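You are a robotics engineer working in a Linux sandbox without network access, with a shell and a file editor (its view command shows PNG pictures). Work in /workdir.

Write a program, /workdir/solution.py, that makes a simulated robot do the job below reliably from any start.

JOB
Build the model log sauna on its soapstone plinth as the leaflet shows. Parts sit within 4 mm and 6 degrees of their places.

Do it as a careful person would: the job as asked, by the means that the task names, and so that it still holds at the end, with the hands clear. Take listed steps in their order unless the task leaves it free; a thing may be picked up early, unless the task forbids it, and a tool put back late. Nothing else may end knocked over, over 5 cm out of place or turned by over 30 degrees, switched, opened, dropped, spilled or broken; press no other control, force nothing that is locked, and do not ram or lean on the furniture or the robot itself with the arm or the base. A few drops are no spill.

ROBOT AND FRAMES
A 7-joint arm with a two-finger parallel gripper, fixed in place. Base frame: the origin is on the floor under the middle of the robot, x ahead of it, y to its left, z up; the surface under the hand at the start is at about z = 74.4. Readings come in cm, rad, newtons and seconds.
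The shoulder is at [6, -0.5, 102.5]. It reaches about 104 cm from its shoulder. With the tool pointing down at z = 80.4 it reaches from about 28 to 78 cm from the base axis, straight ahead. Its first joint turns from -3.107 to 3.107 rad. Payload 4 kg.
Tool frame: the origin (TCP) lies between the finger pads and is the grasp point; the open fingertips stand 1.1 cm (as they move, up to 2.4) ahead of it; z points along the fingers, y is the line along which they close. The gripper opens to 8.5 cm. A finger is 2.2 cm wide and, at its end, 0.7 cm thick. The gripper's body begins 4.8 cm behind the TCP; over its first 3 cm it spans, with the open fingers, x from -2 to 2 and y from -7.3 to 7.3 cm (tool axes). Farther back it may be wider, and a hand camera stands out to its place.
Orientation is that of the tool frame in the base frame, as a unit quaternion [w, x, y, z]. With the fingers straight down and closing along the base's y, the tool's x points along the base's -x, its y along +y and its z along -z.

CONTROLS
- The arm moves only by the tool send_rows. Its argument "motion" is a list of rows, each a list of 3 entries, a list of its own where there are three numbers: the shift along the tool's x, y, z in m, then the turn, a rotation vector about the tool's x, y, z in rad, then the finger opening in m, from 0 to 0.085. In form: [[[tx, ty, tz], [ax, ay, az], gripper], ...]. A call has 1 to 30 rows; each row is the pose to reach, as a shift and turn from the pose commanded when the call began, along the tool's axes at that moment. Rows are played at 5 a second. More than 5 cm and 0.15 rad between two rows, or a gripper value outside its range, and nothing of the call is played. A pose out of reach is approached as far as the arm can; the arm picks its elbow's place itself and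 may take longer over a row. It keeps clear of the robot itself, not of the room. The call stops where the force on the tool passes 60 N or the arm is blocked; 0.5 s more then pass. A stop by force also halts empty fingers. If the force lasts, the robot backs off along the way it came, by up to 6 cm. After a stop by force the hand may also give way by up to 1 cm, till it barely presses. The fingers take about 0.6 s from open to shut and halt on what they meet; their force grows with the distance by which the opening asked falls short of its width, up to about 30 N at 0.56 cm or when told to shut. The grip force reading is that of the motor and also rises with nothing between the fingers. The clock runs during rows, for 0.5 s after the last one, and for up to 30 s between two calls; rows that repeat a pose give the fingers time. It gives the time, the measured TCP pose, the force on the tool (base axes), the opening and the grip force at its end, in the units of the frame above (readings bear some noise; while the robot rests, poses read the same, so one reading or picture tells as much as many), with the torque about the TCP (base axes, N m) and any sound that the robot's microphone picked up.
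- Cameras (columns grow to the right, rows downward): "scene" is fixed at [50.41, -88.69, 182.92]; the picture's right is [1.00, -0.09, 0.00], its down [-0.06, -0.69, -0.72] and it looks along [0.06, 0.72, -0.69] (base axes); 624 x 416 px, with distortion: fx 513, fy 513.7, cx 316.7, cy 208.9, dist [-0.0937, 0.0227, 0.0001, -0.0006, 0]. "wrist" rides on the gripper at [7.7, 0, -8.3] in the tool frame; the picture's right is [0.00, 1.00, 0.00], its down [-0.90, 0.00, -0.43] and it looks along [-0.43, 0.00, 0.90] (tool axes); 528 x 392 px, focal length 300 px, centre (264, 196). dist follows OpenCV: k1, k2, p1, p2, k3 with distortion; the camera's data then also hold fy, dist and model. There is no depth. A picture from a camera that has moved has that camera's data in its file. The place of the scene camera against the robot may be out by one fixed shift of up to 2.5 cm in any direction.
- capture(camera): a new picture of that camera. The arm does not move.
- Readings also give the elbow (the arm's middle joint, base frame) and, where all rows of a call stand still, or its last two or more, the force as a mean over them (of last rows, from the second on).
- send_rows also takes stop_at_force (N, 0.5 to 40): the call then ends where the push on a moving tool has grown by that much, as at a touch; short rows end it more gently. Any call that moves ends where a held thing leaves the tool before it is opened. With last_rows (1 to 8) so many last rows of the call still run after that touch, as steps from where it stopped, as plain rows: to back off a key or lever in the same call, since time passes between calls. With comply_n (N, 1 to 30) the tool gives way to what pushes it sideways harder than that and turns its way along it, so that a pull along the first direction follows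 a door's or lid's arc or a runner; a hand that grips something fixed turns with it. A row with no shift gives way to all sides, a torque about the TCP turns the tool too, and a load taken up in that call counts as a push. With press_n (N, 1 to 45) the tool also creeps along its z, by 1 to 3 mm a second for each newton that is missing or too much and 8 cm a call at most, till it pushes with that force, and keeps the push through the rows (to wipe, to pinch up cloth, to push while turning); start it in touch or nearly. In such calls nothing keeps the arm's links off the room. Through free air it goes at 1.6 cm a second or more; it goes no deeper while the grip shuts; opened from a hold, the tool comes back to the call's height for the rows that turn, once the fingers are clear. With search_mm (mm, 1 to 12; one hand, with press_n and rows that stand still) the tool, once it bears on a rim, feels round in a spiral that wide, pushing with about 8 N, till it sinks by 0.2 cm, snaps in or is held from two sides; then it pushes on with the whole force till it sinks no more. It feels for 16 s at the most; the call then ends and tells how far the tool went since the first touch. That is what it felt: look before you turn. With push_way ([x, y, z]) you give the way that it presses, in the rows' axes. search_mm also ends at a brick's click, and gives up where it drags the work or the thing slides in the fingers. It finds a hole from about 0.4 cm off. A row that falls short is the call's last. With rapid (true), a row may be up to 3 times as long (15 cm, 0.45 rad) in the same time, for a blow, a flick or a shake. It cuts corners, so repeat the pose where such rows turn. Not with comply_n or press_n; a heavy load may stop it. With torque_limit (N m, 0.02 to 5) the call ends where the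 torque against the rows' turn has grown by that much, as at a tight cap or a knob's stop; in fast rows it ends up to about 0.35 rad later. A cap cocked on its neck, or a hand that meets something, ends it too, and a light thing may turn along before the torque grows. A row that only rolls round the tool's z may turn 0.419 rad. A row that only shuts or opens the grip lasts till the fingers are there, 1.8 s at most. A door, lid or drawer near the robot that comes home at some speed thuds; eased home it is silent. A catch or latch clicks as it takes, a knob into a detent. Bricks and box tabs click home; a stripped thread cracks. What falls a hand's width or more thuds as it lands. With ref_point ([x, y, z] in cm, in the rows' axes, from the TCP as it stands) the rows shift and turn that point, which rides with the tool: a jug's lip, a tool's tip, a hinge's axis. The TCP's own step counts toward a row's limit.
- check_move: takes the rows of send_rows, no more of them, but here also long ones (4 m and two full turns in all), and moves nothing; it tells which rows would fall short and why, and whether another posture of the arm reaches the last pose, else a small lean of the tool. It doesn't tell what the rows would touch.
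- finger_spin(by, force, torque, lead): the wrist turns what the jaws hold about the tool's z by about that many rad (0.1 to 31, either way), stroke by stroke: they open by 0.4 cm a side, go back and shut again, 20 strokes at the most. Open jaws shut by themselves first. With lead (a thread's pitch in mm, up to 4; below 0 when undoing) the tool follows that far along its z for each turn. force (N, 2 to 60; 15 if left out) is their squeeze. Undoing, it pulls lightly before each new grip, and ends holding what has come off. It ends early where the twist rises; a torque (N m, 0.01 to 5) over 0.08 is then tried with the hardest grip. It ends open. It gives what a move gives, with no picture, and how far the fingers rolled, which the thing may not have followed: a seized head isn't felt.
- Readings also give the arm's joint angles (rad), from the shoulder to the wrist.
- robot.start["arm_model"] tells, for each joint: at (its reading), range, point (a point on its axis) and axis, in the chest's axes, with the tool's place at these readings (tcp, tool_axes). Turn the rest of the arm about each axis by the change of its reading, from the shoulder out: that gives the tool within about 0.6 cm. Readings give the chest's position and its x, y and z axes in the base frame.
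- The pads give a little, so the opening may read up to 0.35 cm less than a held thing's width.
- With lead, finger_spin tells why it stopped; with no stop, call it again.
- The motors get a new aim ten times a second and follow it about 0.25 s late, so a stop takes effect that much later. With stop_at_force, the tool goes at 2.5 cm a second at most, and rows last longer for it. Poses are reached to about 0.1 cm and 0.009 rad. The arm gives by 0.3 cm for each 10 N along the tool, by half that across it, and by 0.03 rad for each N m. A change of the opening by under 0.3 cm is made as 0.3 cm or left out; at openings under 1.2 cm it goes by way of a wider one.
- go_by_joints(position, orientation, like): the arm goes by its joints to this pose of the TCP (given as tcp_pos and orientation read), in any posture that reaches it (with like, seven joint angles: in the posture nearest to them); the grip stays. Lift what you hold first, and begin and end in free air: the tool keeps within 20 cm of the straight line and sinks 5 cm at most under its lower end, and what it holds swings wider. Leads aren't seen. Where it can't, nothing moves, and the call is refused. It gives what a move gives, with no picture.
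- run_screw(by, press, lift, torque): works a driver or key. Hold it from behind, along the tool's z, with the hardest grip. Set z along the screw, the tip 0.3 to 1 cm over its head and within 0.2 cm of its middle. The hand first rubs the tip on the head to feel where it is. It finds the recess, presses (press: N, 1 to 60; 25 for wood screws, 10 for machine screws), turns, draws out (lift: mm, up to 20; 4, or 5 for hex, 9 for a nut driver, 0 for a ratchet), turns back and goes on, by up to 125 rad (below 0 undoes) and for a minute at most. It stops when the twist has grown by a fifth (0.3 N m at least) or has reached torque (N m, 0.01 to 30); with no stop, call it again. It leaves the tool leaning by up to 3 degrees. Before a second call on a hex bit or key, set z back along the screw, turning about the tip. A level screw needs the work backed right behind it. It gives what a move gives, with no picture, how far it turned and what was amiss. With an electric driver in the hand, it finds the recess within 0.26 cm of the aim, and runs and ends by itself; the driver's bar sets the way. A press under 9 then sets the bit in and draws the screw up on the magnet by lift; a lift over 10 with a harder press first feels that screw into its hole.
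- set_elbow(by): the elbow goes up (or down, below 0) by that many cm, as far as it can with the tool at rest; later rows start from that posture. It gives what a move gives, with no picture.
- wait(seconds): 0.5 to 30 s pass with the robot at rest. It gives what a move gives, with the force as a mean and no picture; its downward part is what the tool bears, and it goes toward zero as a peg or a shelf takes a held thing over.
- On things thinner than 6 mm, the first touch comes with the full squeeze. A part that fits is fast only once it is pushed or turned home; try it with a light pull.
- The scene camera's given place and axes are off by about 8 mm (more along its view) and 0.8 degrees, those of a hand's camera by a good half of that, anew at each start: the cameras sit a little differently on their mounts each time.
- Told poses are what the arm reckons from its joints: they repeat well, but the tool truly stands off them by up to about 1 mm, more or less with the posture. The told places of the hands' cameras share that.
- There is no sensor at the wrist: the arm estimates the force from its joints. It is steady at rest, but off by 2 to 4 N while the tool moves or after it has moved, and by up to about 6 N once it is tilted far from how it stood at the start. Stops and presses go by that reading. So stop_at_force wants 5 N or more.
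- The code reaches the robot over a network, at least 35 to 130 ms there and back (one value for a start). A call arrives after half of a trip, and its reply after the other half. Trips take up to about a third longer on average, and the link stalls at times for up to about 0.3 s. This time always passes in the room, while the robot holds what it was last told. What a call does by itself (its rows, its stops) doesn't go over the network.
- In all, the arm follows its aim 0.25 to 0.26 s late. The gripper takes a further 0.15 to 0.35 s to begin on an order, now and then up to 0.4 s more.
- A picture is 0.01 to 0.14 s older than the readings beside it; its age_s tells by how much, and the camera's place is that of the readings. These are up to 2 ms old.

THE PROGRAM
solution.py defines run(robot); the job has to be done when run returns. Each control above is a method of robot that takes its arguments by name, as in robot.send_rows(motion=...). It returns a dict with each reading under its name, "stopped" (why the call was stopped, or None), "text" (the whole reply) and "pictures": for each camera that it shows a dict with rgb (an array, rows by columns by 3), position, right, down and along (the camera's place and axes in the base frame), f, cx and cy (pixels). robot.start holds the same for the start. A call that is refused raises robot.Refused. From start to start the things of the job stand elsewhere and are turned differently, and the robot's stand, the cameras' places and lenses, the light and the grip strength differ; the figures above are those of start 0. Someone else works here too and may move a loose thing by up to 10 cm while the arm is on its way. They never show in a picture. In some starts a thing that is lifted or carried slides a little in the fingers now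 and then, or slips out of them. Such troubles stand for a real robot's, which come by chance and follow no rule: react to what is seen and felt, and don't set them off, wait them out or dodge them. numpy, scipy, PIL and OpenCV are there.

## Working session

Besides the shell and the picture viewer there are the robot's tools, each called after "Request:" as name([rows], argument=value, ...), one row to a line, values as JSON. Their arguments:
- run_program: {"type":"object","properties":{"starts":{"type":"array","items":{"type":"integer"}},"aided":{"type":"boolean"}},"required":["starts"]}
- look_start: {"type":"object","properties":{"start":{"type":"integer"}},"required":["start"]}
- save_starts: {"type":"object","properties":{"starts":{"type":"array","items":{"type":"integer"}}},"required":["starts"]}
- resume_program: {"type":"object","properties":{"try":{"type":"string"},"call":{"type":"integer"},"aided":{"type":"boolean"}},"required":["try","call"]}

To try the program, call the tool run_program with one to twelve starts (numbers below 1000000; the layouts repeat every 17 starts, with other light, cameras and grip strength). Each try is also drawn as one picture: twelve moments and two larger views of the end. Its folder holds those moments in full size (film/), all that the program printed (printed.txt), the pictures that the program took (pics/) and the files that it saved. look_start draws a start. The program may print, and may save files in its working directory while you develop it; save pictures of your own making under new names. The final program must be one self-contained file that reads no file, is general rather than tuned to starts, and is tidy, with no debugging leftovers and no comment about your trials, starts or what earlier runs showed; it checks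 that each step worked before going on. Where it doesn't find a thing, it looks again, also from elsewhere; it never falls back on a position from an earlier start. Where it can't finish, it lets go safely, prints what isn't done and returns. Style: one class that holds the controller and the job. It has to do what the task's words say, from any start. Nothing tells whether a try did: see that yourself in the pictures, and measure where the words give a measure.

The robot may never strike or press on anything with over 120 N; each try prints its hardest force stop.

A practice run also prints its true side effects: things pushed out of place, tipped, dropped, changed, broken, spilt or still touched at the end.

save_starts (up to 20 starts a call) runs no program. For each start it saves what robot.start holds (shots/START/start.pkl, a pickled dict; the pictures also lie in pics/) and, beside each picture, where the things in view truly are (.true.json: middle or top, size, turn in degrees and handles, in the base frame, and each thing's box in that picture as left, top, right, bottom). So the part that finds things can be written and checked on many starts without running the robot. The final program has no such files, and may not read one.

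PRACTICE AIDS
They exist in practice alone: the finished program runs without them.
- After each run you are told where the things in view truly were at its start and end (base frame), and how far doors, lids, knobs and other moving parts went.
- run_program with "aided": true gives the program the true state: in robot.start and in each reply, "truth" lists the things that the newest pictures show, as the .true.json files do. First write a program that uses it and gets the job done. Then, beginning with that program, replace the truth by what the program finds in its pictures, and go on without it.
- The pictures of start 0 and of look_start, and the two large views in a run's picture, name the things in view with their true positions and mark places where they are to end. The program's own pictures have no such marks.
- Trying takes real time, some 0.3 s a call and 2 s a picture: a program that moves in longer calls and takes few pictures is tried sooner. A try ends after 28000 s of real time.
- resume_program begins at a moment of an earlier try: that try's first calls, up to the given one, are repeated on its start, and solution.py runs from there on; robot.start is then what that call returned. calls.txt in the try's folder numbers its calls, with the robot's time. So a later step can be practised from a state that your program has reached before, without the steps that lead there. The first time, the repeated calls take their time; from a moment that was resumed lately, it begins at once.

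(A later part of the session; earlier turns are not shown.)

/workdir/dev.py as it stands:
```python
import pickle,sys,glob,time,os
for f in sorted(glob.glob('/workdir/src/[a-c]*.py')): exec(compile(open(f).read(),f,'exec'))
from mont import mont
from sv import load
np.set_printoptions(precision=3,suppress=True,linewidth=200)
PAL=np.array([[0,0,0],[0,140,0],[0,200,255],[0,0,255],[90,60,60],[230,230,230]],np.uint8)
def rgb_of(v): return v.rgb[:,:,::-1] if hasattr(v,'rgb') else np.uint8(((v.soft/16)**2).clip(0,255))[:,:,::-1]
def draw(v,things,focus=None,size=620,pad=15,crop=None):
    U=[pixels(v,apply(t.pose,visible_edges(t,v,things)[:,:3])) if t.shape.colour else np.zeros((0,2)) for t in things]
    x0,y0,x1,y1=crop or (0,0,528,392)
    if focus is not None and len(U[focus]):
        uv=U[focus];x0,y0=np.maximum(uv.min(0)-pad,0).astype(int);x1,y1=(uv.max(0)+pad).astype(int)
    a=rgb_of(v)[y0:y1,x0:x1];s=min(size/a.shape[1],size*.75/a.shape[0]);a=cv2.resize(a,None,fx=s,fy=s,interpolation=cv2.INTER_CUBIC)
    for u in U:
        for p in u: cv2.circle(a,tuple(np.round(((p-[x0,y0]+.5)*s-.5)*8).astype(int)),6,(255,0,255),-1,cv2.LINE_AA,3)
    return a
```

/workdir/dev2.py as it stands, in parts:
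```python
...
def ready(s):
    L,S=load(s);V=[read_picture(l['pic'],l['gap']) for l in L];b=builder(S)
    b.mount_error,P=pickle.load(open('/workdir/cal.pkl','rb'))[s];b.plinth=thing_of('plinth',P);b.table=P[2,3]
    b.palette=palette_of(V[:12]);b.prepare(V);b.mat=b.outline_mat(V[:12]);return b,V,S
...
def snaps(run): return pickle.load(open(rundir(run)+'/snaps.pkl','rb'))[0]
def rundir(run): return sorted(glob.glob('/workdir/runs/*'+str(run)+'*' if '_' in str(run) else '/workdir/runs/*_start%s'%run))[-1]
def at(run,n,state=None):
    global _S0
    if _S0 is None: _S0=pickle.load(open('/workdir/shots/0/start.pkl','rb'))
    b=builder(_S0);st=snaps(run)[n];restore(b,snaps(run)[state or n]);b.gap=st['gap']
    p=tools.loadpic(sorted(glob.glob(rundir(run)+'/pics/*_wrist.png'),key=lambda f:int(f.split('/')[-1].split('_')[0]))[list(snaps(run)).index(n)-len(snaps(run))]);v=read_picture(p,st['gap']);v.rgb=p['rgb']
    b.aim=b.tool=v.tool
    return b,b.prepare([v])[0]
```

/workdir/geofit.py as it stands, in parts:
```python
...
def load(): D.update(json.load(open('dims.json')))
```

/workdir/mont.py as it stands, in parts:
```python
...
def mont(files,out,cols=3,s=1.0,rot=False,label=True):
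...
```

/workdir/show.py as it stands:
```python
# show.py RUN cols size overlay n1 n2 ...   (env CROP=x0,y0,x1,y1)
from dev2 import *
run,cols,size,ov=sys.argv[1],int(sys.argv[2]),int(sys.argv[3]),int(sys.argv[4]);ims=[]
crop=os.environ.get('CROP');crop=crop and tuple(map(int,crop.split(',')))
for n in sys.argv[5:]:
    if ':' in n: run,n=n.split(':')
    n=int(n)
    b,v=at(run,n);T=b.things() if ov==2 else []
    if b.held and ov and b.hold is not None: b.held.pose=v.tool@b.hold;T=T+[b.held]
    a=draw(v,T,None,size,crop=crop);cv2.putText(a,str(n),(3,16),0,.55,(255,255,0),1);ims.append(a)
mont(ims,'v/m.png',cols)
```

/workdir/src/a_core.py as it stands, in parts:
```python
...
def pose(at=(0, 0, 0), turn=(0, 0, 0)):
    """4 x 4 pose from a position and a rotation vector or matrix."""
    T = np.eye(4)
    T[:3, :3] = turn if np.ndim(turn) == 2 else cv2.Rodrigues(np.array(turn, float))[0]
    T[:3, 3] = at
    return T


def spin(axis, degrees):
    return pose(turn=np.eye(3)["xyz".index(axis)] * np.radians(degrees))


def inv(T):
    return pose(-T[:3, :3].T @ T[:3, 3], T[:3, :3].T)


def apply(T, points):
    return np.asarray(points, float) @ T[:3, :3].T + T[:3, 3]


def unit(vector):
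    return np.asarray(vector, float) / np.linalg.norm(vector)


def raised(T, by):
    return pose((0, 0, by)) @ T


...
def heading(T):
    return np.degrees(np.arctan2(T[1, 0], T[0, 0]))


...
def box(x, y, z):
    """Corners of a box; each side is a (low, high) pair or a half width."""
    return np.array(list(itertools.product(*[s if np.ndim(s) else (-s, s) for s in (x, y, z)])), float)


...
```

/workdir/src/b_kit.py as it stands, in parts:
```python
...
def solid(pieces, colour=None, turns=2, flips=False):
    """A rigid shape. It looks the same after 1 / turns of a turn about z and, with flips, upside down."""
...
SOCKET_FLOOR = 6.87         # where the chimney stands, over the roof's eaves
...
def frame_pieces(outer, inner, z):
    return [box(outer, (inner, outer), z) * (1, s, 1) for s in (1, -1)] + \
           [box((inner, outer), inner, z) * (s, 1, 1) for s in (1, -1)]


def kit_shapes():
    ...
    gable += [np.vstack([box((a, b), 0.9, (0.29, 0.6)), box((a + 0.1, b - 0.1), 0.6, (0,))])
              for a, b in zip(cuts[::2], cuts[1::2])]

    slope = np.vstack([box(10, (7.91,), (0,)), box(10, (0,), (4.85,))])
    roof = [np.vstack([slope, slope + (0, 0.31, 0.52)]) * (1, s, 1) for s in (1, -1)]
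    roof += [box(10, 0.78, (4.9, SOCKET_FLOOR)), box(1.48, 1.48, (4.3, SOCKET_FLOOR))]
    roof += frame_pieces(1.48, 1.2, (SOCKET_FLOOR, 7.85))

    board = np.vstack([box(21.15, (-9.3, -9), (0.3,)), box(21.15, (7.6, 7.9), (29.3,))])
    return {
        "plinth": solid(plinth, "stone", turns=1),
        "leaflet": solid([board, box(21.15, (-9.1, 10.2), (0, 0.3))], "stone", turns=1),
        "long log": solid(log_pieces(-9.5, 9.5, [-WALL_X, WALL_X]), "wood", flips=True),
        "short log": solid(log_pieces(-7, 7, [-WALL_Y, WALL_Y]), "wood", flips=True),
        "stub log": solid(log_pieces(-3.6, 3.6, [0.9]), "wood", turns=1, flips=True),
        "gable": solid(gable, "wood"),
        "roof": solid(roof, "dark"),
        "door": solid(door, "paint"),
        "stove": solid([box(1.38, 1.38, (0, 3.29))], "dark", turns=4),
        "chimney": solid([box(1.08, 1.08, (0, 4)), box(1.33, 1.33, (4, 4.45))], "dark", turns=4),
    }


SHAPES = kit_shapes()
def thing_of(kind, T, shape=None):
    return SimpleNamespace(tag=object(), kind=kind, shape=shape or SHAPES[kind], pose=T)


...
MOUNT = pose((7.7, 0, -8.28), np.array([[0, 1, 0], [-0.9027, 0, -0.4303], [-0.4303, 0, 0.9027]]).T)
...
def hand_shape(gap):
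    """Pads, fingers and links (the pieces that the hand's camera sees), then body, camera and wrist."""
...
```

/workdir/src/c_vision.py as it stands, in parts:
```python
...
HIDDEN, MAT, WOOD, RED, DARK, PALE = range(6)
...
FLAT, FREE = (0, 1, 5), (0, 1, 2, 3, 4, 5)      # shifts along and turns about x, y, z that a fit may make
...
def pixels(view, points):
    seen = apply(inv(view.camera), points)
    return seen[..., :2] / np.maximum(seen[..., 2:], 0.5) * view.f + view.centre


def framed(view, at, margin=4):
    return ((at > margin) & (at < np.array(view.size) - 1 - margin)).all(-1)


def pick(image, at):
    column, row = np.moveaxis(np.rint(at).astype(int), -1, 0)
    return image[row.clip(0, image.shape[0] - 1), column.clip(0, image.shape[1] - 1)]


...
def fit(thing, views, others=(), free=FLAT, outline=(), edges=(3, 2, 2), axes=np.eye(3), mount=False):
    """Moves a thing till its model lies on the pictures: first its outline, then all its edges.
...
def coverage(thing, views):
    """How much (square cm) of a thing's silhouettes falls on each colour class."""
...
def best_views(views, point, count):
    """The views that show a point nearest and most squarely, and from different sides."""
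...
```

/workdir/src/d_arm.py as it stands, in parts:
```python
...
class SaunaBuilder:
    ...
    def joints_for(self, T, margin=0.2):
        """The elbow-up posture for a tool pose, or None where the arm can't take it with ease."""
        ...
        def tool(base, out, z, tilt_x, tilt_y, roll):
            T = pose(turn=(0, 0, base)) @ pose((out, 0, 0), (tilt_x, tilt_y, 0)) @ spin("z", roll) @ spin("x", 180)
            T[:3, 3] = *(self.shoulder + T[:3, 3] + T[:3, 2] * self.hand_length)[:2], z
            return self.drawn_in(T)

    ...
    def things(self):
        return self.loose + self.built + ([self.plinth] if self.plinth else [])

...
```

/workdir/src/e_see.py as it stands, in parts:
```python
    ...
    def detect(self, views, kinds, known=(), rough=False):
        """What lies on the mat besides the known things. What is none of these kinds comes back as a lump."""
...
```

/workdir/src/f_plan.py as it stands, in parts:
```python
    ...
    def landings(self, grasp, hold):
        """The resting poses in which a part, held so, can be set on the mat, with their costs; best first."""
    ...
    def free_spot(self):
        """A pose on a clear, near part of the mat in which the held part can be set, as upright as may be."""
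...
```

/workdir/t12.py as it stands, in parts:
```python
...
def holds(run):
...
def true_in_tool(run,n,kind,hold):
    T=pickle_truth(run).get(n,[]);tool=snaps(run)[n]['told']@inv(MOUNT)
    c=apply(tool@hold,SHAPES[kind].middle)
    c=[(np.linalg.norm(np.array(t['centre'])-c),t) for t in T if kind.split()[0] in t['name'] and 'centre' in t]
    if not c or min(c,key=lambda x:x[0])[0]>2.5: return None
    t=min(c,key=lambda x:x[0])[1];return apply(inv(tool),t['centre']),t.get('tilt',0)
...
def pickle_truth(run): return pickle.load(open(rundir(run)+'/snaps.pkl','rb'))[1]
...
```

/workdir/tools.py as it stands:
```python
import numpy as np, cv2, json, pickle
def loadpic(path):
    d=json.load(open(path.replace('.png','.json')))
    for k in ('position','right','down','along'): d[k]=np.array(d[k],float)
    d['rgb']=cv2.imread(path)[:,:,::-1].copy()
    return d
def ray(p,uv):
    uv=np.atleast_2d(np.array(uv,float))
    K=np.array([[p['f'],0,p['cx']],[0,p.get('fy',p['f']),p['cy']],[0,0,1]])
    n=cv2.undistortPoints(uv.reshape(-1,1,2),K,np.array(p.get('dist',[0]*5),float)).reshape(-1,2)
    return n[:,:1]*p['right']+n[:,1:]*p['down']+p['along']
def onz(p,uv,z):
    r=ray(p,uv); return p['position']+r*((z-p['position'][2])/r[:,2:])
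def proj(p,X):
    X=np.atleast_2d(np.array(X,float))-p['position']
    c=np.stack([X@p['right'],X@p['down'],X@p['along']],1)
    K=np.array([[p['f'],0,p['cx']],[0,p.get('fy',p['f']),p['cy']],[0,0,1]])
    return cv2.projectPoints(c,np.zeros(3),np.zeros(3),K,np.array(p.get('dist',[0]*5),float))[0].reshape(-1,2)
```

View /workdir/v/m.png

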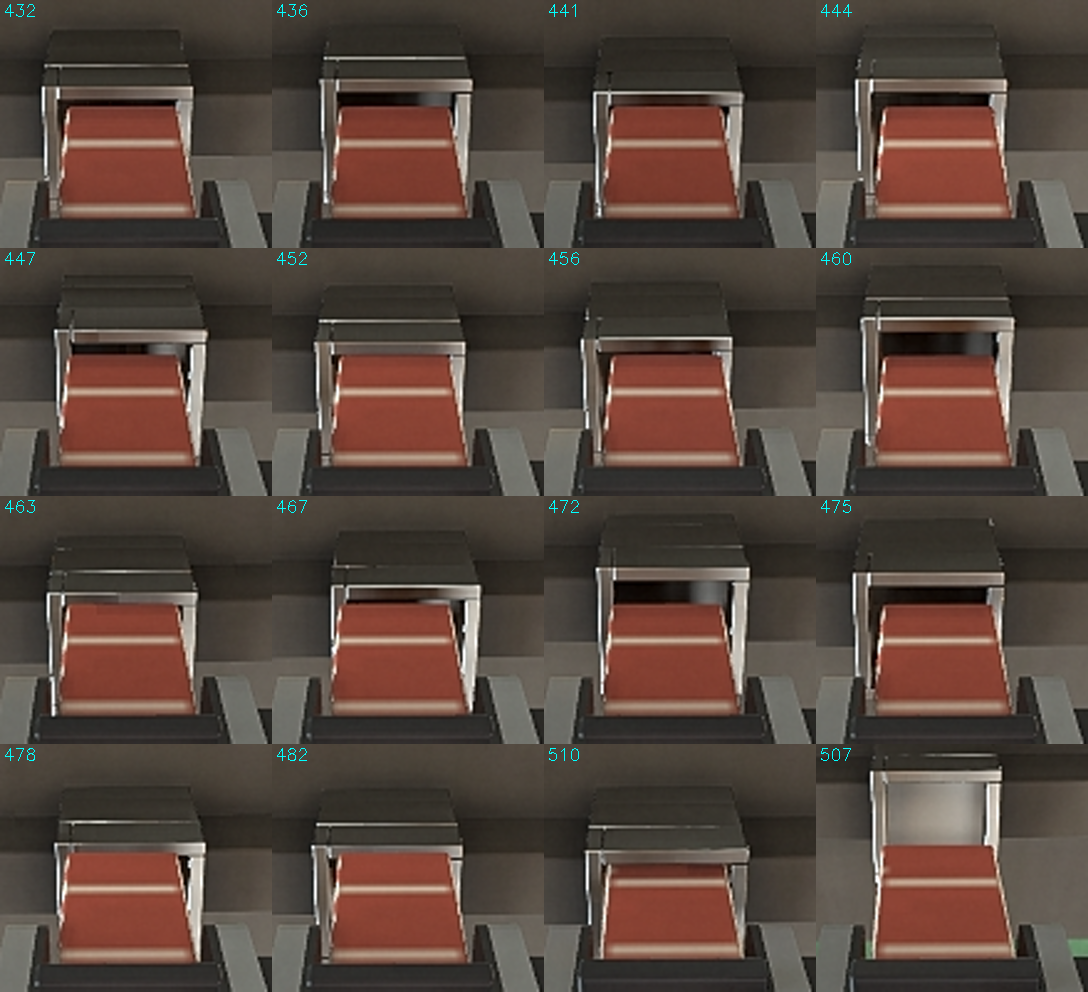

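```bash
cd /workdir && CROP=150,60,380,330 python3 show.py 012_start110 4 300 1 169 173 178 181 184 190 201 209 294 298 301 222; python3 - <<'E'
from t12 import *
np.set_printoptions(precision=2,suppress=True)
run='012_start110'
for n in (169,173,178,181,184,187,190,193,197,201,205,209,214,218,222,225,294,298,301):
    S=snaps(run)[n];tool=S['told']@inv(MOUNT);ns=list(snaps(run));H=snaps(run)[ns[ns.index(n)+1]]['hold'];P=S['plinth'][1]
    t=true_in_tool(run,n,'stub log',H)
    print(n,apply(inv(P)@tool@H,SHAPES['stub log'].middle),t and (apply(inv(P)@tool,t[0]),t[1]), '%.1f'%np.degrees(np.arcsin((tool@H)[2,0])))
for n in (173,178,301):
  for t in pickle_truth(run)[n]:
    c=apply(inv(P),t['centre'])
    if abs(c[:2]).max()<10: print(n,t['name'],c,t['yaw']-heading(P),t['tilt'])
E
```

```text
169 [ 1.86 12.56  1.26] (array([ 1.9 , 12.64,  1.15]), 0) -0.0
173 [-5.92 -4.49 11.78] (array([-5.86, -4.43, 11.65]), 0) 0.2
178 [-5.82 -4.5   4.67] (array([-5.78, -4.49,  4.55]), 2) 2.2
181 [-6.05 -4.49  4.63] (array([-6.  , -4.45,  4.55]), 1) 1.5
184 [-6.22 -4.51  4.63] (array([-6.2 , -4.55,  4.55]), 0) 0.7
187 [-5.96 -4.53  4.63] (array([-5.92, -4.51,  4.55]), 0) 0.5
190 [-5.79 -4.44  4.67] (array([-5.72, -4.41,  4.55]), 2) 1.5
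193 [-6.25 -4.43  4.67] (array([-6.22, -4.41,  4.55]), 0) 0.7
197 [-5.79 -4.59  4.65] (array([-5.7 , -4.55,  4.55]), 2) 2.1
201 [-5.87 -4.49  4.71] (array([-5.78, -4.49,  4.65]), 4) 4.8
205 [-6.08 -4.5   4.49] (array([-6.  , -4.45,  4.55]), 2) 4.5
209 [-6.14 -4.58  4.65] (array([-6.06, -4.53,  4.65]), 0) 15.1
214 [-6.27 -4.48  5.06] (array([-6.28, -4.49,  5.05]), 9) -0.8
218 [-5.87 -4.43  4.94] (array([-5.86, -4.43,  4.95]), 1) -1.2
222 [-6.07 -4.5   4.97] (array([-6.06, -4.53,  4.55]), 3) -2.5
225 [-5.86 -4.58  5.21] (array([-5.84, -4.57,  4.55]), 9) -1.4
294 [-18.67  14.69   1.26] (array([-18.6 ,  14.71,   1.15]), 0) -0.0
298 [-5.97 -4.47 11.79] (array([-6.  , -4.45, 11.75]), 0) 0.0
301 [-5.94 -4.43  4.02] (array([-5.94, -4.37,  3.95]), 0) -0.0
173 soapstone plinth [ 0.11 -0.17  1.25] -0.06239873805984786 0
173 short log [-6.79  0.15  2.65] 89.93760126194016 0
173 short log [6.85 0.13 2.65] -90.06239873805984 0
173 stub log [-5.86 -4.43 11.65] -0.06239873805984786 0
178 soapstone plinth [ 0.11 -0.17  1.25] -0.06239873805984786 0
178 short log [-6.77  0.01  2.65] 89.93760126194016 0
178 short log [6.85 0.13 2.65] -90.06239873805984 0
178 stub log [-5.78 -4.49  4.55] -0.06239873805984786 2
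301 soapstone plinth [ 0.11 -0.17  1.25] -0.06239873805984786 0
301 short log [-6.77  0.01  2.65] 89.93760126194016 0
301 short log [6.85 0.13 2.65] -90.06239873805984 0
301 stub log [-5.94 -4.37  3.95] 179.93760126194016 0
```

View /workdir/v/m.png

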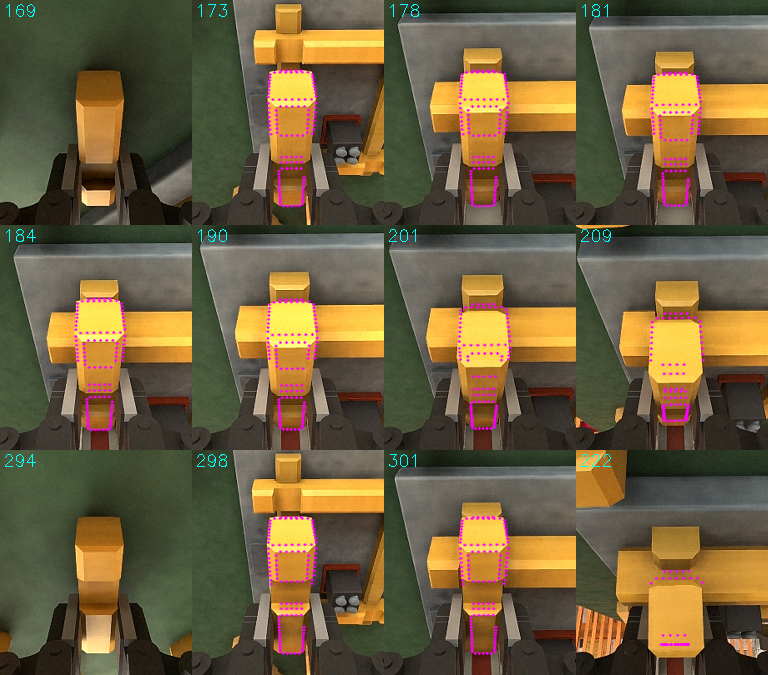

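```bash
cd /workdir && cat > t20.py <<'E'
from t12 import *
np.set_printoptions(precision=2,suppress=True)
for run in sorted(glob.glob('runs/01[12]_*')):
    run=run[5:];L=open(rundir(run)+'/trace.txt').read().split('\n');o=[]
    for i,l in enumerate(L):
        if 'confirm stub' in l:
            n=int(l.split()[0]);b,v=at(run,n)
            p=min([t for t in b.loose if t.kind=='stub log'],key=lambda t:np.linalg.norm(t.pose[:2,3]-v.tool[:2,3]))
            r=[]
            for turn in (0,180):
                m=pose(apply(p.pose,p.shape.middle));t=thing_of(p.kind,m@spin('z',turn)@inv(m)@p.pose)
                oth=[x for x in b.things() if x is not p and x.kind!='lump']
                s=fit(t,[v],oth,FLAT,(8,4),(3,2,2))
                r.append('%.2f'%s)
            o.append('/'.join(r))
    print(run,*o)
E
python3 t20.py; python3 - <<'E'
from dev2 import *
np.set_printoptions(precision=2,suppress=True)
b,v=at('012_start103',415)
b.grasp=SimpleNamespace(part=b.held,width=1.8,turned=b.held.pose)
L=b.landings(b.grasp,b.hold);print(len(L),b.hold)
hand=hand_shape(2.5)
for rest,same in itertools.product(b.held.shape.rests,b.held.shape.same):
    T=rest@same@inv(b.hold);print(T[2,2].round(2),apply(T,hand.corners)[:,2].min().round(2))
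E
grep -n "choose long\|park\|gripped" runs/012_start103/trace.txt | tail -25 | head -12
```

```text
011_start104 0.79/0.57 0.81/0.62
011_start106 0.84/0.60 0.89/0.63 0.80/0.65 0.82/0.71 0.81/0.66
011_start107 0.89/0.66 0.86/0.63 0.94/0.73 0.92/0.67 0.96/0.74
011_start108 0.92/0.65 0.77/0.55 0.87/0.59 0.95/0.71
011_start109
011_start110 0.83/0.65 0.92/0.67 0.90/0.71 0.94/0.71
011_start111 0.85/0.73 0.94/0.71 0.92/0.75 0.94/0.78
011_start112
011_start113 0.92/0.64 0.92/0.70
011_start114 0.85/0.65 0.81/0.71 0.85/0.63 0.91/0.65
011_start115 0.55/0.49 0.68/0.45 0.64/0.59 0.72/0.50
011_start116 0.62/0.49 0.74/0.54 0.67/0.49 0.64/0.49 0.59/0.53 0.53/0.35 0.57/0.36 0.56/0.38
012_start103 0.79/0.56 0.80/0.57 0.86/0.67 0.85/0.68
012_start104 0.84/0.63 0.90/0.56 0.83/0.69 0.75/0.61
012_start109 0.84/0.70 0.96/0.67 0.84/0.69 0.89/0.63 0.86/0.73
012_start110 0.74/0.90 0.83/0.66 0.94/0.71 0.89/0.70 0.93/0.71 0.67/0.66 0.67/0.69 0.94/0.74
012_start112 0.84/0.69 0.89/0.72 0.92/0.78 0.86/0.68
012_start113 0.82/0.68 0.90/0.76 0.84/0.68 0.80/0.63 0.89/0.77
012_start114 0.78/0.67 0.83/0.67 0.89/0.63 0.89/0.70 0.87/0.68
012_start116 0.71/0.55 0.70/0.52 0.72/0.56 0.67/0.53 0.70/0.59
2 [[ 0.64 -0.    0.77  0.2 ]
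 [ 0.   -1.    0.   -0.  ]
 [ 0.77  0.   -0.64  4.56]
 [ 0.    0.    0.    1.  ]]
-0.64 0.4
-0.64 0.4
0.64 -26.41
0.64 -26.41
-0.0 -6.4
-0.0 -6.4
0.0 -6.4
0.0 -6.4
160: 320 choose long log [35.14 58.93 73.24] cost 0.00 0.09 3.4 [0.   0.   2.83] [ 0.  0. -1.]
163: 326   gripped 0.49 0.72 0.00 [-0.01  0.   -0.08]
171: 338 choose long log [52.03 81.64 73.24] cost 10.13 15.13 7.7 [1.14 0.   6.14] [ 0.71  0.41 -0.57]
174: 344   gripped 0.02 0.38 0.02 [0.17 0.   0.05]
179: 350 choose long log [52.32 85.48 73.24] cost 6.63 11.63 4.4 [-1.92 -0.    5.87] [ 0.5   0.5  -0.71]
182: 357   gripped 0.37 0.68 0.02 [-0.22 -0.    0.11]
183: 359   park [51.61 86.39 73.24] [0. 0. 1.]
188: 369 choose long log [51.66 86.53 73.24] cost 2.98 7.98 3.4 [ 0.25 -0.    4.49] [ 0.53  0.55 -0.64]
191: 376   gripped 0.57 0.76 0.00 [ 0.04 -0.   -0.04]
192: 378   park [51.66 86.53 73.24] [0. 0. 1.]
197: 388 choose long log [51.6  86.52 73.24] cost 2.98 7.98 3.4 [0.25 0.   4.49] [ 0.53  0.55 -0.64]
200: 394   gripped 0.59 0.80 0.00 [-0.07  0.    0.08]
```

```bash
cd /workdir && python3 - <<'E'
from dev2 import *
np.set_printoptions(precision=2,suppress=True)
b,v=at('012_start103',415)
b.grasp=SimpleNamespace(part=b.held,width=1.8,turned=b.held.pose)
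print(b.free_spot()[:3,3], b.mat, [(t.kind,t.pose[:3,3],t.shape.high) for t in b.loose])
rest=b.landings(b.grasp,b.hold)[0][1]
for r in (40,50,60,70,80):
  o=[]
  for turn in range(0,360,30):
    T=pose((6+r,0,b.table))@spin('z',turn)@rest@inv(b.hold)
    o.append(int(b.joints_for(T) is not None)+int(b.joints_for(raised(T,7)) is not None))
  print(r,o)
E
awk '$1>=338 && $1<=370' runs/012_start103/trace.txt | cut -c1-170
```

```text
[51.59 86.56 73.24] [[ 81.49  71.75]
 [ 81.24  72.25]
 [ 78.49  75.5 ]
 [ 75.49  79.  ]
 [ 54.24 103.75]
 [ 48.99 109.75]
 [ 47.74 111.  ]
 [ 47.24 111.25]
 [ 46.99 111.25]
 [ 46.49 111.  ]
 [ 45.74 110.25]
 [ 35.74  96.5 ]
 [ 35.24  95.75]
 [ 34.99  95.25]
 [ 34.99  94.75]
 [ 37.49  84.  ]
 [ 37.74  83.5 ]
 [ 43.49  73.75]
 [ 44.24  72.5 ]
 [ 44.49  72.25]
 [ 44.99  72.  ]
 [ 52.99  68.5 ]
 [ 78.49  70.25]
 [ 80.49  70.5 ]
 [ 80.99  70.75]
 [ 81.49  71.25]] [('lump', array([63.4 , 74.66, 73.24]), array([10.16,  5.01,  8.  ]))]
40 [0, 0, 0, 2, 2, 0, 0, 0, 2, 2, 0, 0]
50 [0, 0, 2, 2, 2, 0, 0, 0, 2, 2, 2, 0]
60 [0, 1, 2, 2, 0, 0, 0, 0, 0, 2, 2, 1]
70 [0, 2, 2, 0, 0, 0, 0, 0, 0, 0, 2, 2]
80 [0, 2, 2, 0, 0, 0, 0, 0, 0, 0, 2, 2]
 338   placed long log 0.85 0.06 0.1
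 338 choose long log [52.03 81.64 73.24] cost 10.13 15.13 7.7 [1.14 0.   6.14] [ 0.71  0.41 -0.57]
 340   confirm long log 0.83 0.05 0.0 [ 0.  0. 45.  0.  0.  0.]
 343   gap 1.8 25.7 [-0.17 -0.02 -0.05] [ 1.43  1.56  0.8   0.4   0.05  0.64 -1.15]
 344   gripped 0.02 0.38 0.02 [0.17 0.   0.05]
 344 MOVED
 348 stock 1 miss {'gable': 2, 'roof': 1, 'chimney': 1, 'leaflet': 1} extra {'lump': 1} [('lump', array([63.4 , 74.66, 73.24]), array([0., 0., 1.]))]
 348 stock 1 miss {'gable': 2, 'roof': 1, 'chimney': 1, 'leaflet': 1} extra {'lump': 1} [('lump', array([63.4 , 74.66, 73.24]), array([0., 0., 1.]))]
 350 stock 2 miss {'gable': 2, 'roof': 1, 'chimney': 1, 'leaflet': 1} extra {'lump': 1} [('lump', array([63.4 , 74.66, 73.24]), array([0., 0., 1.]))]
 350 choose long log [52.32 85.48 73.24] cost 6.63 11.63 4.4 [-1.92 -0.    5.87] [ 0.5   0.5  -0.71]
 353   confirm long log 0.73 0.03 0.1 [ 0.  0. 40.  0.  0.  0.]
 356   gap 1.8 25.5 [0.13 0.11 0.  ] [ 1.18  1.46 -0.06  0.4   0.59  0.6   2.4 ]
 357   gripped 0.37 0.68 0.02 [-0.22 -0.    0.11]
 359   park [51.61 86.39 73.24] [0. 0. 1.]
 361   hold 0.77 [ 0. -0.] 0.0
 364   down True [-0.01  0.   -0.04] 0.34 [1.0, 0.0, -0.3]
 365   hold 0.81 [ 0. -0.] 0.0
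 369   placed long log 0.75 0.15 0.7
 369 choose long log [51.66 86.53 73.24] cost 2.98 7.98 3.4 [ 0.25 -0.    4.49] [ 0.53  0.55 -0.64]
```

```bash
cd /workdir && python3 show.py 012_start103 3 420 2 340 344 357 012_start113:45 012_start113:50 012_start110:236
```

```text
(no output)
```

View /workdir/v/m.png

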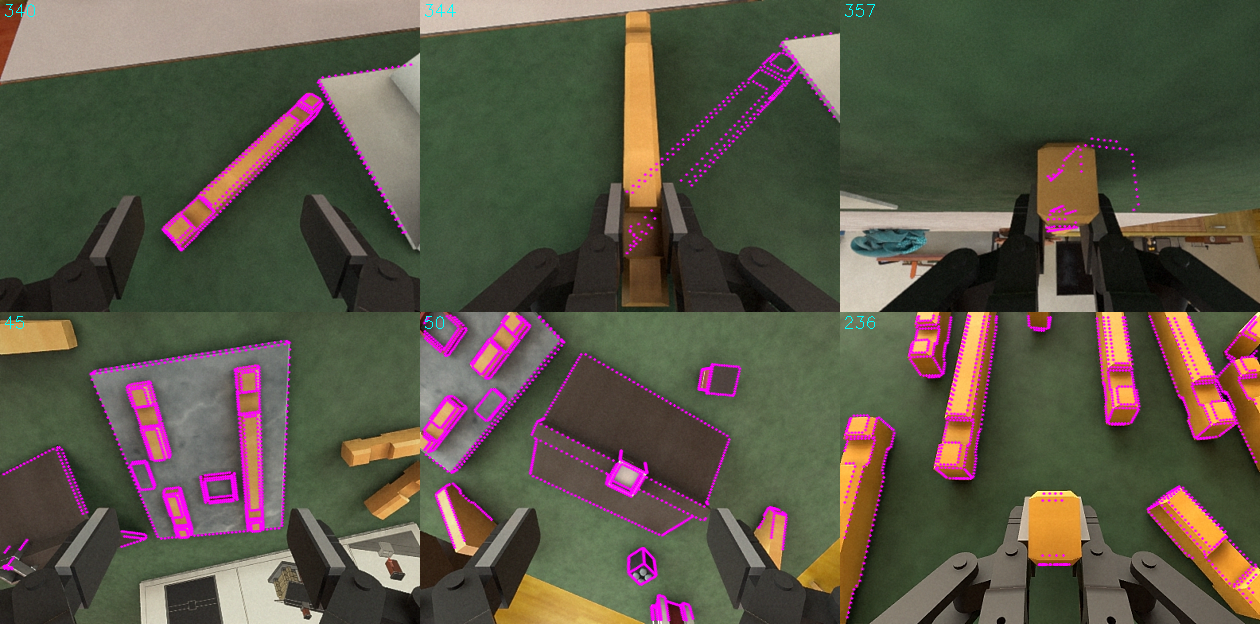

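```bash
cd /workdir && cat > t21.py <<'E'
from dev2 import *
np.set_printoptions(precision=2,suppress=True)
run=sys.argv[1];last=int([l for l in open(rundir(run)+'/trace.txt') if 'survey' in l][0].split()[0])
ns=list(snaps(run));nxt=ns[ns.index(last)+1]
V=[at(run,n,nxt)[1] for n in ns if n<=last];b=at(run,nxt)[0];b.verbose=1
F=b.detect(V,['leaflet','roof'],[b.plinth])
print([(t.kind,t.pose[:3,3],heading(t.pose)) for t in F])
c=np.array([53.9,62.7,b.table])
T=pose(c)@spin('z',-44)@pose((0,-.55,0))
near=best_views(V,apply(T,SHAPES['leaflet'].middle),3);print(len(near))
near=near+best_views(V,c,6-len(near))
mont([draw(v,[thing_of('leaflet',T)],None,400) for v in near],'v/m.png',3)
E
python3 t21.py 012_start113
```

```text
guess leaflet [54. 63.] [0. 0. 1.] 0 0.33 0.167 27.0 [   0.  659.   63.    4.  393. 2837.]
guess leaflet [54. 63.] [0. 0. 1.] 180 0.71 0.082 557.8 [   0.  397.    1.    5.  466. 3969.]
guess roof [61. 54.] [0. 0. 1.] 0 0.25 0.001 25.9 [  0.   1.   1.   1. 144. 950.]
guess roof [61. 54.] [0. 0. 1.] 90 0.26 0.031 24.5 [  0.  33.   1.   1. 146. 903.]
guess roof [61. 54.] [-0.  0. -1.] 0 0.31 0.003 27.4 [  0.   3.   1.   1.  93. 797.]
guess roof [61. 54.] [-0.  0. -1.] 90 0.25 0.048 14.1 [  0.  44.   1.   1. 110. 742.]
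guess roof [59. 52.] [ 0.  1. -1.] 0 0.43 0.000 44.4 [  0.   0.   1.   1. 108. 621.]
guess roof [59. 52.] [ 0.  1. -1.] 180 0.29 0.004 17.9 [  0.   3.   1.   1.  40. 606.]
guess leaflet [55. 64.] [0. 0. 1.] 0 0.35 0.172 24.8 [   0.  636.   54.    3.  260. 2747.]
guess leaflet [55. 64.] [0. 0. 1.] 180 0.56 0.102 286.8 [   0.  491.    0.    3.  378. 3930.]
guess roof [45. 69.] [0. 0. 1.] 0 0.35 0.000 53.5 [   0.    0.    0.    3.  125. 1019.]
guess roof [45. 69.] [0. 0. 1.] 90 0.32 0.012 40.7 [  0.  13.   0.   3. 125. 945.]
guess roof [45. 69.] [-0.  0. -1.] 0 0.29 0.014 24.2 [  0.  13.   0.   2.  85. 813.]
guess roof [45. 69.] [-0.  0. -1.] 90 0.28 0.053 18.5 [  0.  50.   0.   3.  92. 792.]
guess roof [44. 66.] [ 0.  1. -1.] 0 0.36 0.000 32.3 [  0.   0.   0.   2.  70. 690.]
guess roof [44. 66.] [ 0.  1. -1.] 180 0.31 0.000 21.0 [  0.   0.   0.   2.  46. 629.]
guess roof [47. 64.] [1. 0. 0.] 0 0.27 0.125 4.7 [  0.  65.   0.   1.  55. 398.]
guess roof [47. 64.] [1. 0. 0.] 180 0.26 0.076 7.9 [  0.  43.   1.   1.  47. 475.]
guess leaflet [60. 18.] [0. 0. 1.] 0 0.22 0.537 -116.1 [   0. 2030.  656.    0. 1060.   37.]
guess leaflet [60. 18.] [0. 0. 1.] 180 0.16 0.595 -93.1 [   0. 2828.  735.   13. 1096.   80.]
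guess roof [53. 26.] [0. 0. 1.] 0 0.83 0.001 249.7 [  0.   1.   0.   0. 933.  18.]
guess roof [53. 26.] [0. 0. 1.] 90 0.21 0.189 0.9 [  0. 183.   0.   1. 765.  18.]
guess roof [53. 26.] [-0.  0. -1.] 0 0.23 0.176 1.7 [  0. 137.   0.   0. 627.  13.]
guess roof [53. 26.] [-0.  0. -1.] 90 0.19 0.221 -0.9 [  0. 160.   0.   1. 551.  13.]
guess roof [51. 24.] [ 0.  1. -1.] 0 0.37 0.068 20.9 [  0.  47.   0.   0. 626.  14.]
guess roof [51. 24.] [ 0.  1. -1.] 180 0.30 0.031 12.7 [  0.  16.   0.   0. 480.  15.]
[('roof', array([58.96, 51.77, 79.99]), np.float64(135.84444188777388)), ('lump', array([54.37, 63.22, 73.58]), np.float64(46.24536514282226)), ('roof', array([52.72, 26.09, 73.58]), np.float64(140.62580473534013)), ('lump', array([25.63, 77.  , 73.58]), np.float64(67.06790161132812)), ('lump', array([ 5.48, 68.45, 73.58]), np.float64(50.79279708862304)), ('lump', array([ 8.38, 72.63, 73.58]), np.float64(48.012786865234375)), ('lump', array([ 4.13, 62.13, 73.58]), np.float64(45.0)), ('lump', array([68.12,  8.37, 73.58]), np.float64(63.43495178222657)), ('lump', array([31.08, 20.1 , 73.58]), np.float64(23.96249008178711)), ('lump', array([-1.32, 59.93, 73.58]), np.float64(43.15238952636719)), ('lump', array([ 8.39, 44.63, 73.58]), np.float64(47.72631072998046)), ('lump', array([-4.42, 56.06, 73.58]), np.float64(56.689369201660156)), ('lump', array([ 4.28, 42.62, 73.58]), np.float64(50.19443130493164)), ('lump', array([11.73, 46.93, 73.58]), np.float64(49.76364517211914)), ('lump', array([-13.16,  55.09,  73.58]), np.float64(38.1572265625)), ('lump', array([28.74, 62.67, 73.58]), np.float64(85.60128784179688)), ('lump', array([14.18, 78.89, 73.58]), np.float64(10.304846763610842)), ('lump', array([25.25, 56.37, 73.58]), np.float64(39.80556869506836)), ('lump', array([20.23, 30.41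, 73.58]), np.float64(3.0127873420715328)), ('lump', array([54.71, -1.18, 73.58]), np.float64(56.30992889404297)), ('lump', array([51.6 ,  9.55, 73.58]), np.float64(26.565050125122074)), ('lump', array([63.88, 33.25, 73.58]), np.float64(90.0))]
3
```

View /workdir/v/m.png

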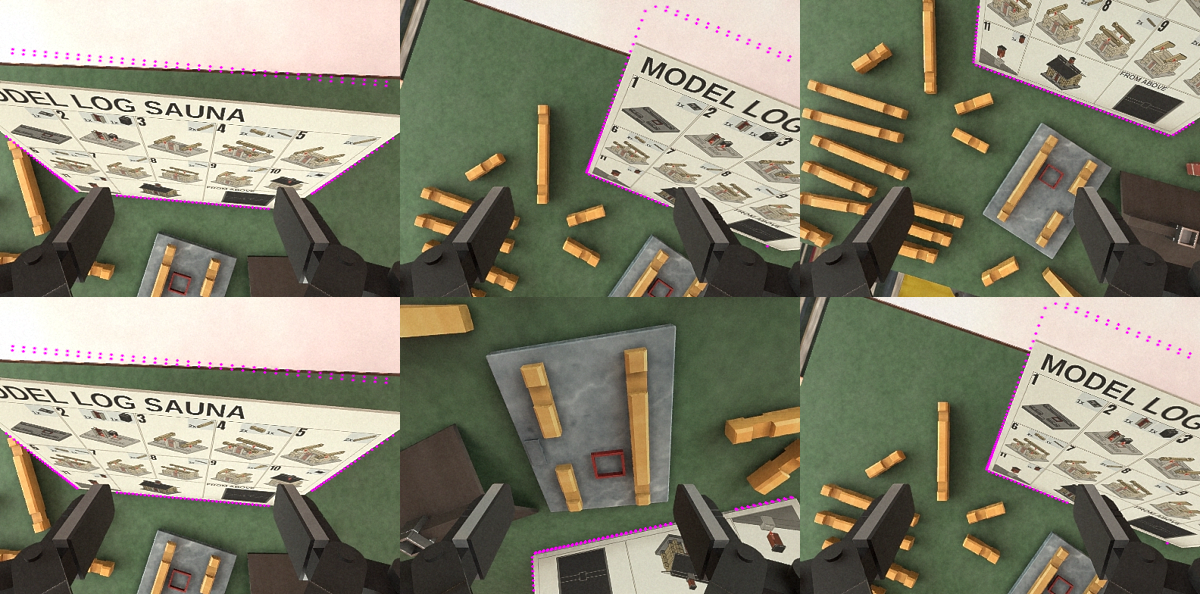

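```bash
cd /workdir && python3 - <<'E'
from t12 import *
for run in sorted(glob.glob('runs/01[12]_*')):
    T=pickle_truth(run[5:]);L=[t for v in T.values() for t in v if 'leaflet' in t['name']]
    if L: print(run,L[0])
E
```

```text
(no output)
```

```bash
cd /workdir && grep -l leaflet shots/*/pics/*.true.json | head -3; cat > t22.py <<'E'
from dev2 import *
np.set_printoptions(precision=2,suppress=True)
for run in ('012_start113','012_start104','012_start110'):
  last=int([l for l in open(rundir(run)+'/trace.txt') if 'survey' in l][0].split()[0])
  ns=list(snaps(run));nxt=ns[ns.index(last)+1]
  V=[at(run,n,nxt)[1] for n in ns if n<=last];b=at(run,nxt)[0]
  L=[t for t in b.loose if t.kind=='leaflet']
  T=L[0].pose if L else pose((53.9,62.7,b.table))@spin('z',-44)@pose((0,-.55,0))
  near=best_views(V,apply(T,SHAPES['leaflet'].middle),4)+best_views(V,T[:3,3],4);o=[]
  for h in (25,25.5,26,26.3,26.6,27,28,29.3):
    y=-9.3+16.9*(h-.3)/29
    board = np.vstack([box(21.15, (-9.3, -9), (0.3,)), box(21.15, (y, y+.3), (h,))])
    t=thing_of('leaflet',T,solid([board, box(21.15, (-9.1, 10.2), (0, 0.3))], "stone", turns=1))
    s=fit(t,near,(),FLAT,(10,6,3),(2,2));a=coverage(t,near);o.append('%.1f:%.2f/%.3f'%(h,s,a[MAT]/a.sum()))
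  print(run,*o)
E
python3 t22.py
```

```text
012_start113 25.0:0.55/0.001 25.5:0.58/0.001 26.0:0.64/0.002 26.3:0.70/0.001 26.6:0.64/0.012 27.0:0.58/0.028 28.0:0.59/0.063 29.3:0.59/0.079
012_start104 25.0:0.78/0.000 25.5:0.82/0.000 26.0:0.82/0.000 26.3:0.82/0.000 26.6:0.82/0.000 27.0:0.82/0.000 28.0:0.81/0.000 29.3:0.82/0.000
012_start110 25.0:0.63/0.000 25.5:0.63/0.000 26.0:0.66/0.000 26.3:0.68/0.000 26.6:0.61/0.000 27.0:0.62/0.000 28.0:0.75/0.000 29.3:0.76/0.000
```

```bash
cd /workdir && sed -i 's/box(21.15, (7.6, 7.9), (29.3,))/box(21.15, (5.85, 6.15), (26.3,))/' src/b_kit.py && cat > t22.py <<'E'
from dev2 import *
np.set_printoptions(precision=2,suppress=True)
D=pickle.load(open('det.pkl','rb'));ims=[]
for s in range(102,119):
  b,V,S=ready(s);L=[thing_of(k,T) for k,T in D[s] if k=='leaflet']
  if not L: continue
  t=L[0];top=apply(t.pose,np.c_[np.linspace(-21,21,15),np.full(15,6),np.full(15,26.3)])
  v=max(V,key=lambda v:framed(v,pixels(v,top),15).sum())
  fit(t,best_views(V,t.pose[:3,3],4),(),FLAT,(10,6,3),(2,2))
  a=draw(v,[t],None,260);cv2.putText(a,str(s),(3,16),0,.55,(255,0,0),1);ims.append(a)
mont(ims,'v/m.png',5)
E
python3 t22.py
```

```text
(no output)
```

View /workdir/v/m.png

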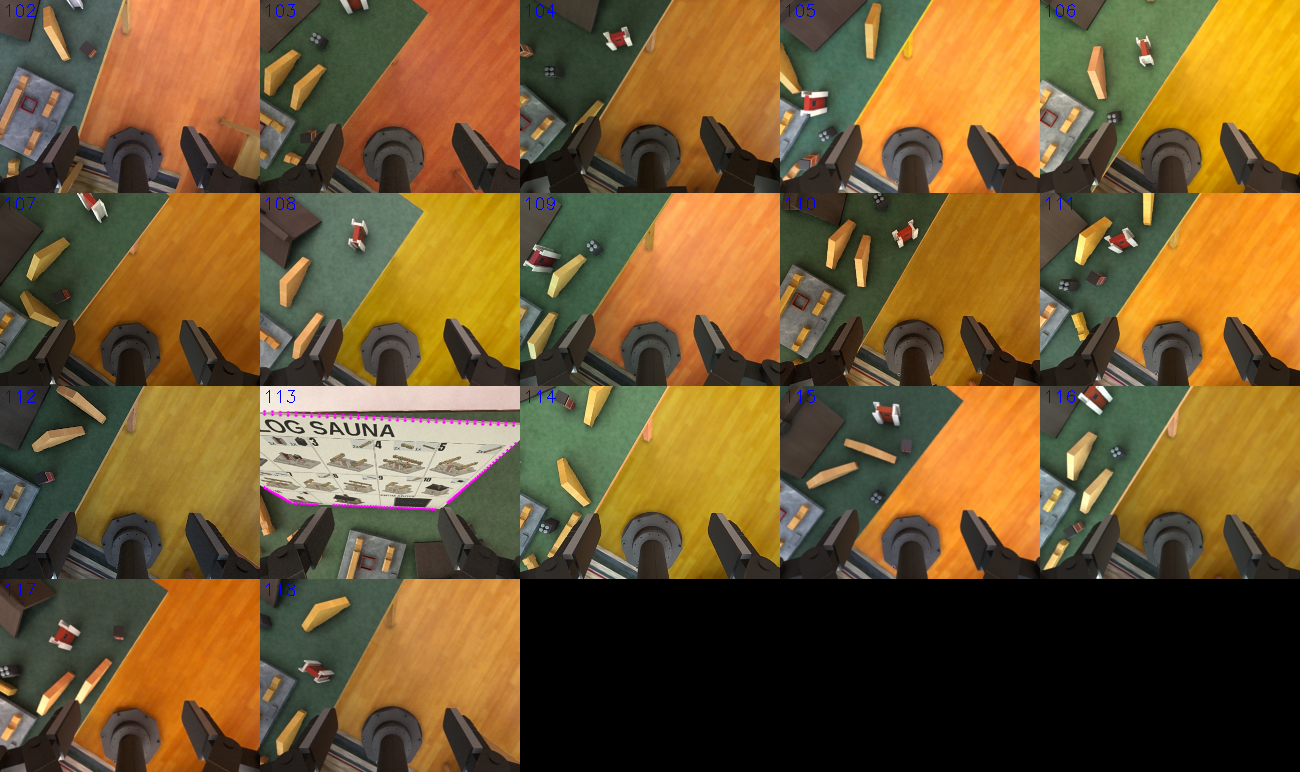

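```bash
cd /workdir && cat > t22.py <<'E'
from dev2 import *
D=pickle.load(open('det.pkl','rb'));ims=[]
for s in (102,104,110,115):
  b,V,S=ready(s);t=[thing_of(k,T) for k,T in D[s] if k=='leaflet'][0];p=S['pictures']['scene']
  R=np.array([p['right'],p['down'],p['along']]);P=(apply(t.pose,t.shape.wire)-p['position'])@R.T
  uv=cv2.projectPoints(P,np.zeros(3),np.zeros(3),np.array([[p['f'],0,p['cx']],[0,p.get('fy',p['f']),p['cy']],[0,0,1.]]),np.array(p.get('dist',[0]*5),float))[0][:,0]
  a=cv2.resize(np.array(p['rgb']),None,fx=2,fy=2)
  for u in uv[::2]: cv2.circle(a,tuple(int(x) for x in u*2),1,(255,0,255),-1)
  c=(uv.mean(0)*2).astype(int);ims.append(a[max(0,c[1]-170):,max(0,c[0]-160):][:320,:320])
mont(ims,'v/m.png',4)
E
python3 t22.py
```

```text
(no output)
```

View /workdir/v/m.png

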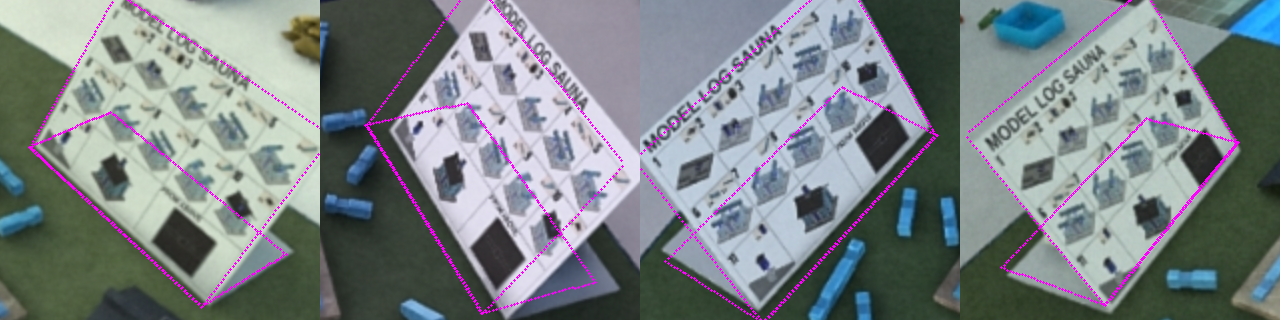

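```bash
cd /workdir && grep -h "stove\|door" runs/012_start112/trace.txt runs/012_start113/trace.txt| cut -c1-60; python3 - <<'E'
from dev2 import *
ims=[]
def crop(run,n,kind,r=4):
    ns=list(snaps(run));b,v=at(run,n);b2=at(run,ns[min(ns.index(n)+1,len(ns)-1)])[0]
    t=[t for t in b.things()+b2.things() if t.kind==kind][0];m=apply(t.pose,t.shape.middle);c=pixels(v,m)
    if not framed(v,c,30) or pick(v.fingers,c): return
    d=np.linalg.norm(m-v.camera[:3,3])
    if d>33 or unit(v.camera[:3,3]-m)[2]>0.9: return
    h=r*300/d;a=cv2.getRectSubPix(np.array(v.rgb),(int(2*h),)*2,tuple(map(float,c)));ims.append(cv2.resize(a[...,::-1],(200,200),interpolation=cv2.INTER_CUBIC))
for kind,r in (('stove',3),('door',4.5)):
    k=len(ims)
    for run in ('012_start112','012_start113','012_start110'):
        for n in list(snaps(run))[15:32]:
            if len(ims)<k+12:
                try: crop(run,n,kind,r)
                except IndexError: pass
mont(ims,'v/m.png',6)
E
```

```text
  41 choose stove [89.38  2.29 74.22] cost 4.45 8.31 5.2 [0.
  45   confirm stove 0.72 0.04 1.4 [ 0.  0.  0.  0. 12.  3.]
  65   placed stove 0.72 0.05 0.7
  65 choose stove [59.93  1.64 74.22] cost 0.00 0.34 4.4 [-0
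  68   confirm stove 0.91 0.12 1.8 [0. 0. 0. 0. 8. 4.]
  87   placed stove 0.75 0.04 0.8
  87 choose door [87.47 -7.37 74.22] cost 1.00 1.10 7.4 [-1.
  89   confirm door 0.89 0.02 0.1 [ 0.  0.  0. 11.  1. 10.]
 105   placed door 0.87 0.08 0.1
  55 choose stove [51.62  9.58 73.58] cost 0.00 0.42 4.4 [ 0
  58   confirm stove 0.66 0.02 0.8 [ 0.  0.  0.  0. 10.  2.]
  76   placed stove 0.89 0.05 0.0
  76 choose door [54.68 -1.07 73.58] cost 0.00 0.03 2.8 [ 0.
  78   confirm door 0.91 0.03 0.1 [ 0.  0.  0.  9.  1. 13.]
  95   placed door 0.83 0.04 0.1
```

View /workdir/v/m.png

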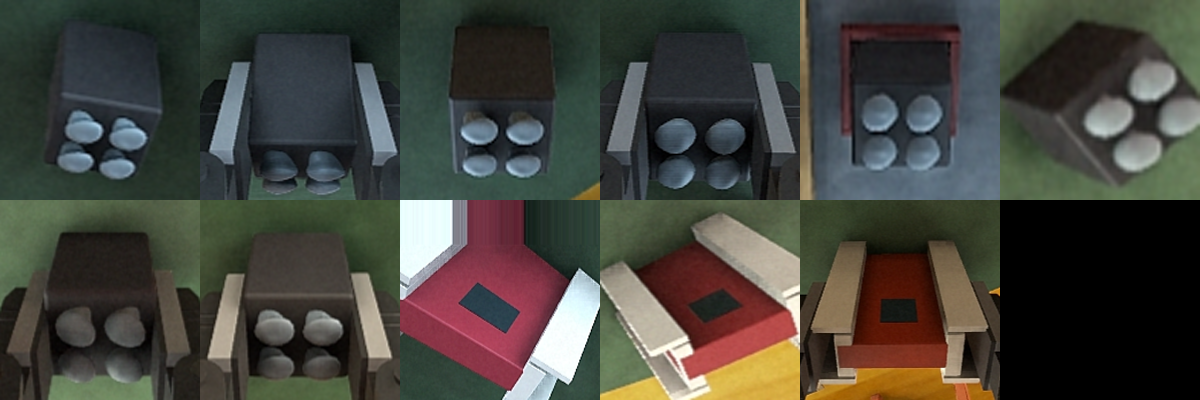

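```bash
cd /workdir && cat > t23.py <<'E'
from t12 import *
np.set_printoptions(precision=2,suppress=True)
sock=solid(frame_pieces(1.48, 1.2, (SOCKET_FLOOR, 7.85))+[box(1.48,1.48,(5,SOCKET_FLOOR))],'dark');ims=[]
for run in sorted(glob.glob('runs/01[12]_*')):
    run=run[5:];H=[h for h in holds(run) if h[0]=='chimney']
    for kind,g,later in H:
        b,v=at(run,later[0]);b.held.pose=v.tool@b.hold;roof=b.built[-1]
        t=thing_of('s',roof.pose,sock);s=fit(t,[v],[b.held],FLAT,edges=(4,3,2,2))
        c=thing_of('chimney',b.held.pose);s2=fit(c,[v],[],(0,1),edges=(3,2,2))
        seat=[l.split(None,2)[2] for l in open(rundir(run)+'/trace.txt') if ' seat ' in l and int(l.split()[0]) in later]
        print(run,'%.2f'%s,(t.pose[:3,3]-roof.pose[:3,3])@v.tool[:3,:3],'%.2f'%s2,(c.pose[:3,3]-b.held.pose[:3,3])@v.tool[:3,:3],len(seat))
        ims.append(draw(v,[roof,b.held],None,250,crop=(222,140,322,240)))
mont(ims[-10:],'v/m.png',5)
E
python3 t23.py
```

```text
011_start106 0.82 [ 0.08 -0.02  0.  ] 0.68 [ 0.   -0.01 -0.  ] 3
011_start107 0.90 [ 0.04 -0.02  0.  ] 0.85 [-0.02 -0.01  0.  ] 1
011_start108 0.69 [ 0.03 -0.01 -0.  ] 0.82 [-0.04 -0.02  0.  ] 8
011_start108 0.71 [ 0.04 -0.01  0.  ] 0.83 [ 0.   -0.02  0.  ] 1
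011_start111 0.84 [ 0.05 -0.06 -0.  ] 0.83 [-0.02 -0.04  0.  ] 1
011_start115 0.82 [ 0.07  0.03 -0.  ] 0.69 [-0.05 -0.04  0.  ] 1
012_start104 0.76 [ 0.01 -0.01 -0.  ] 0.75 [-0.01 -0.04  0.  ] 1
012_start109 0.93 [ 0.01 -0.03  0.  ] 0.81 [ 0.   -0.03  0.  ] 1
012_start110 0.90 [ 0.03 -0.05 -0.01] 0.85 [ 0.    0.01 -0.  ] 1
012_start112 0.85 [-0.02 -0.03 -0.  ] 0.69 [-0.02 -0.02 -0.  ] 1
012_start113 0.80 [ 0.04  0.02 -0.  ] 0.73 [-0.01 -0.    0.  ] 1
012_start114 0.90 [ 0.03 -0.03 -0.  ] 0.89 [-0.01 -0.   -0.  ] 14
012_start114 0.86 [ 0.02 -0.03 -0.  ] 0.92 [-0.02 -0.01 -0.  ] 1
012_start116 0.47 [ 0.07 -0.04  0.01] 0.71 [-0.02 -0.07 -0.  ] 1
```

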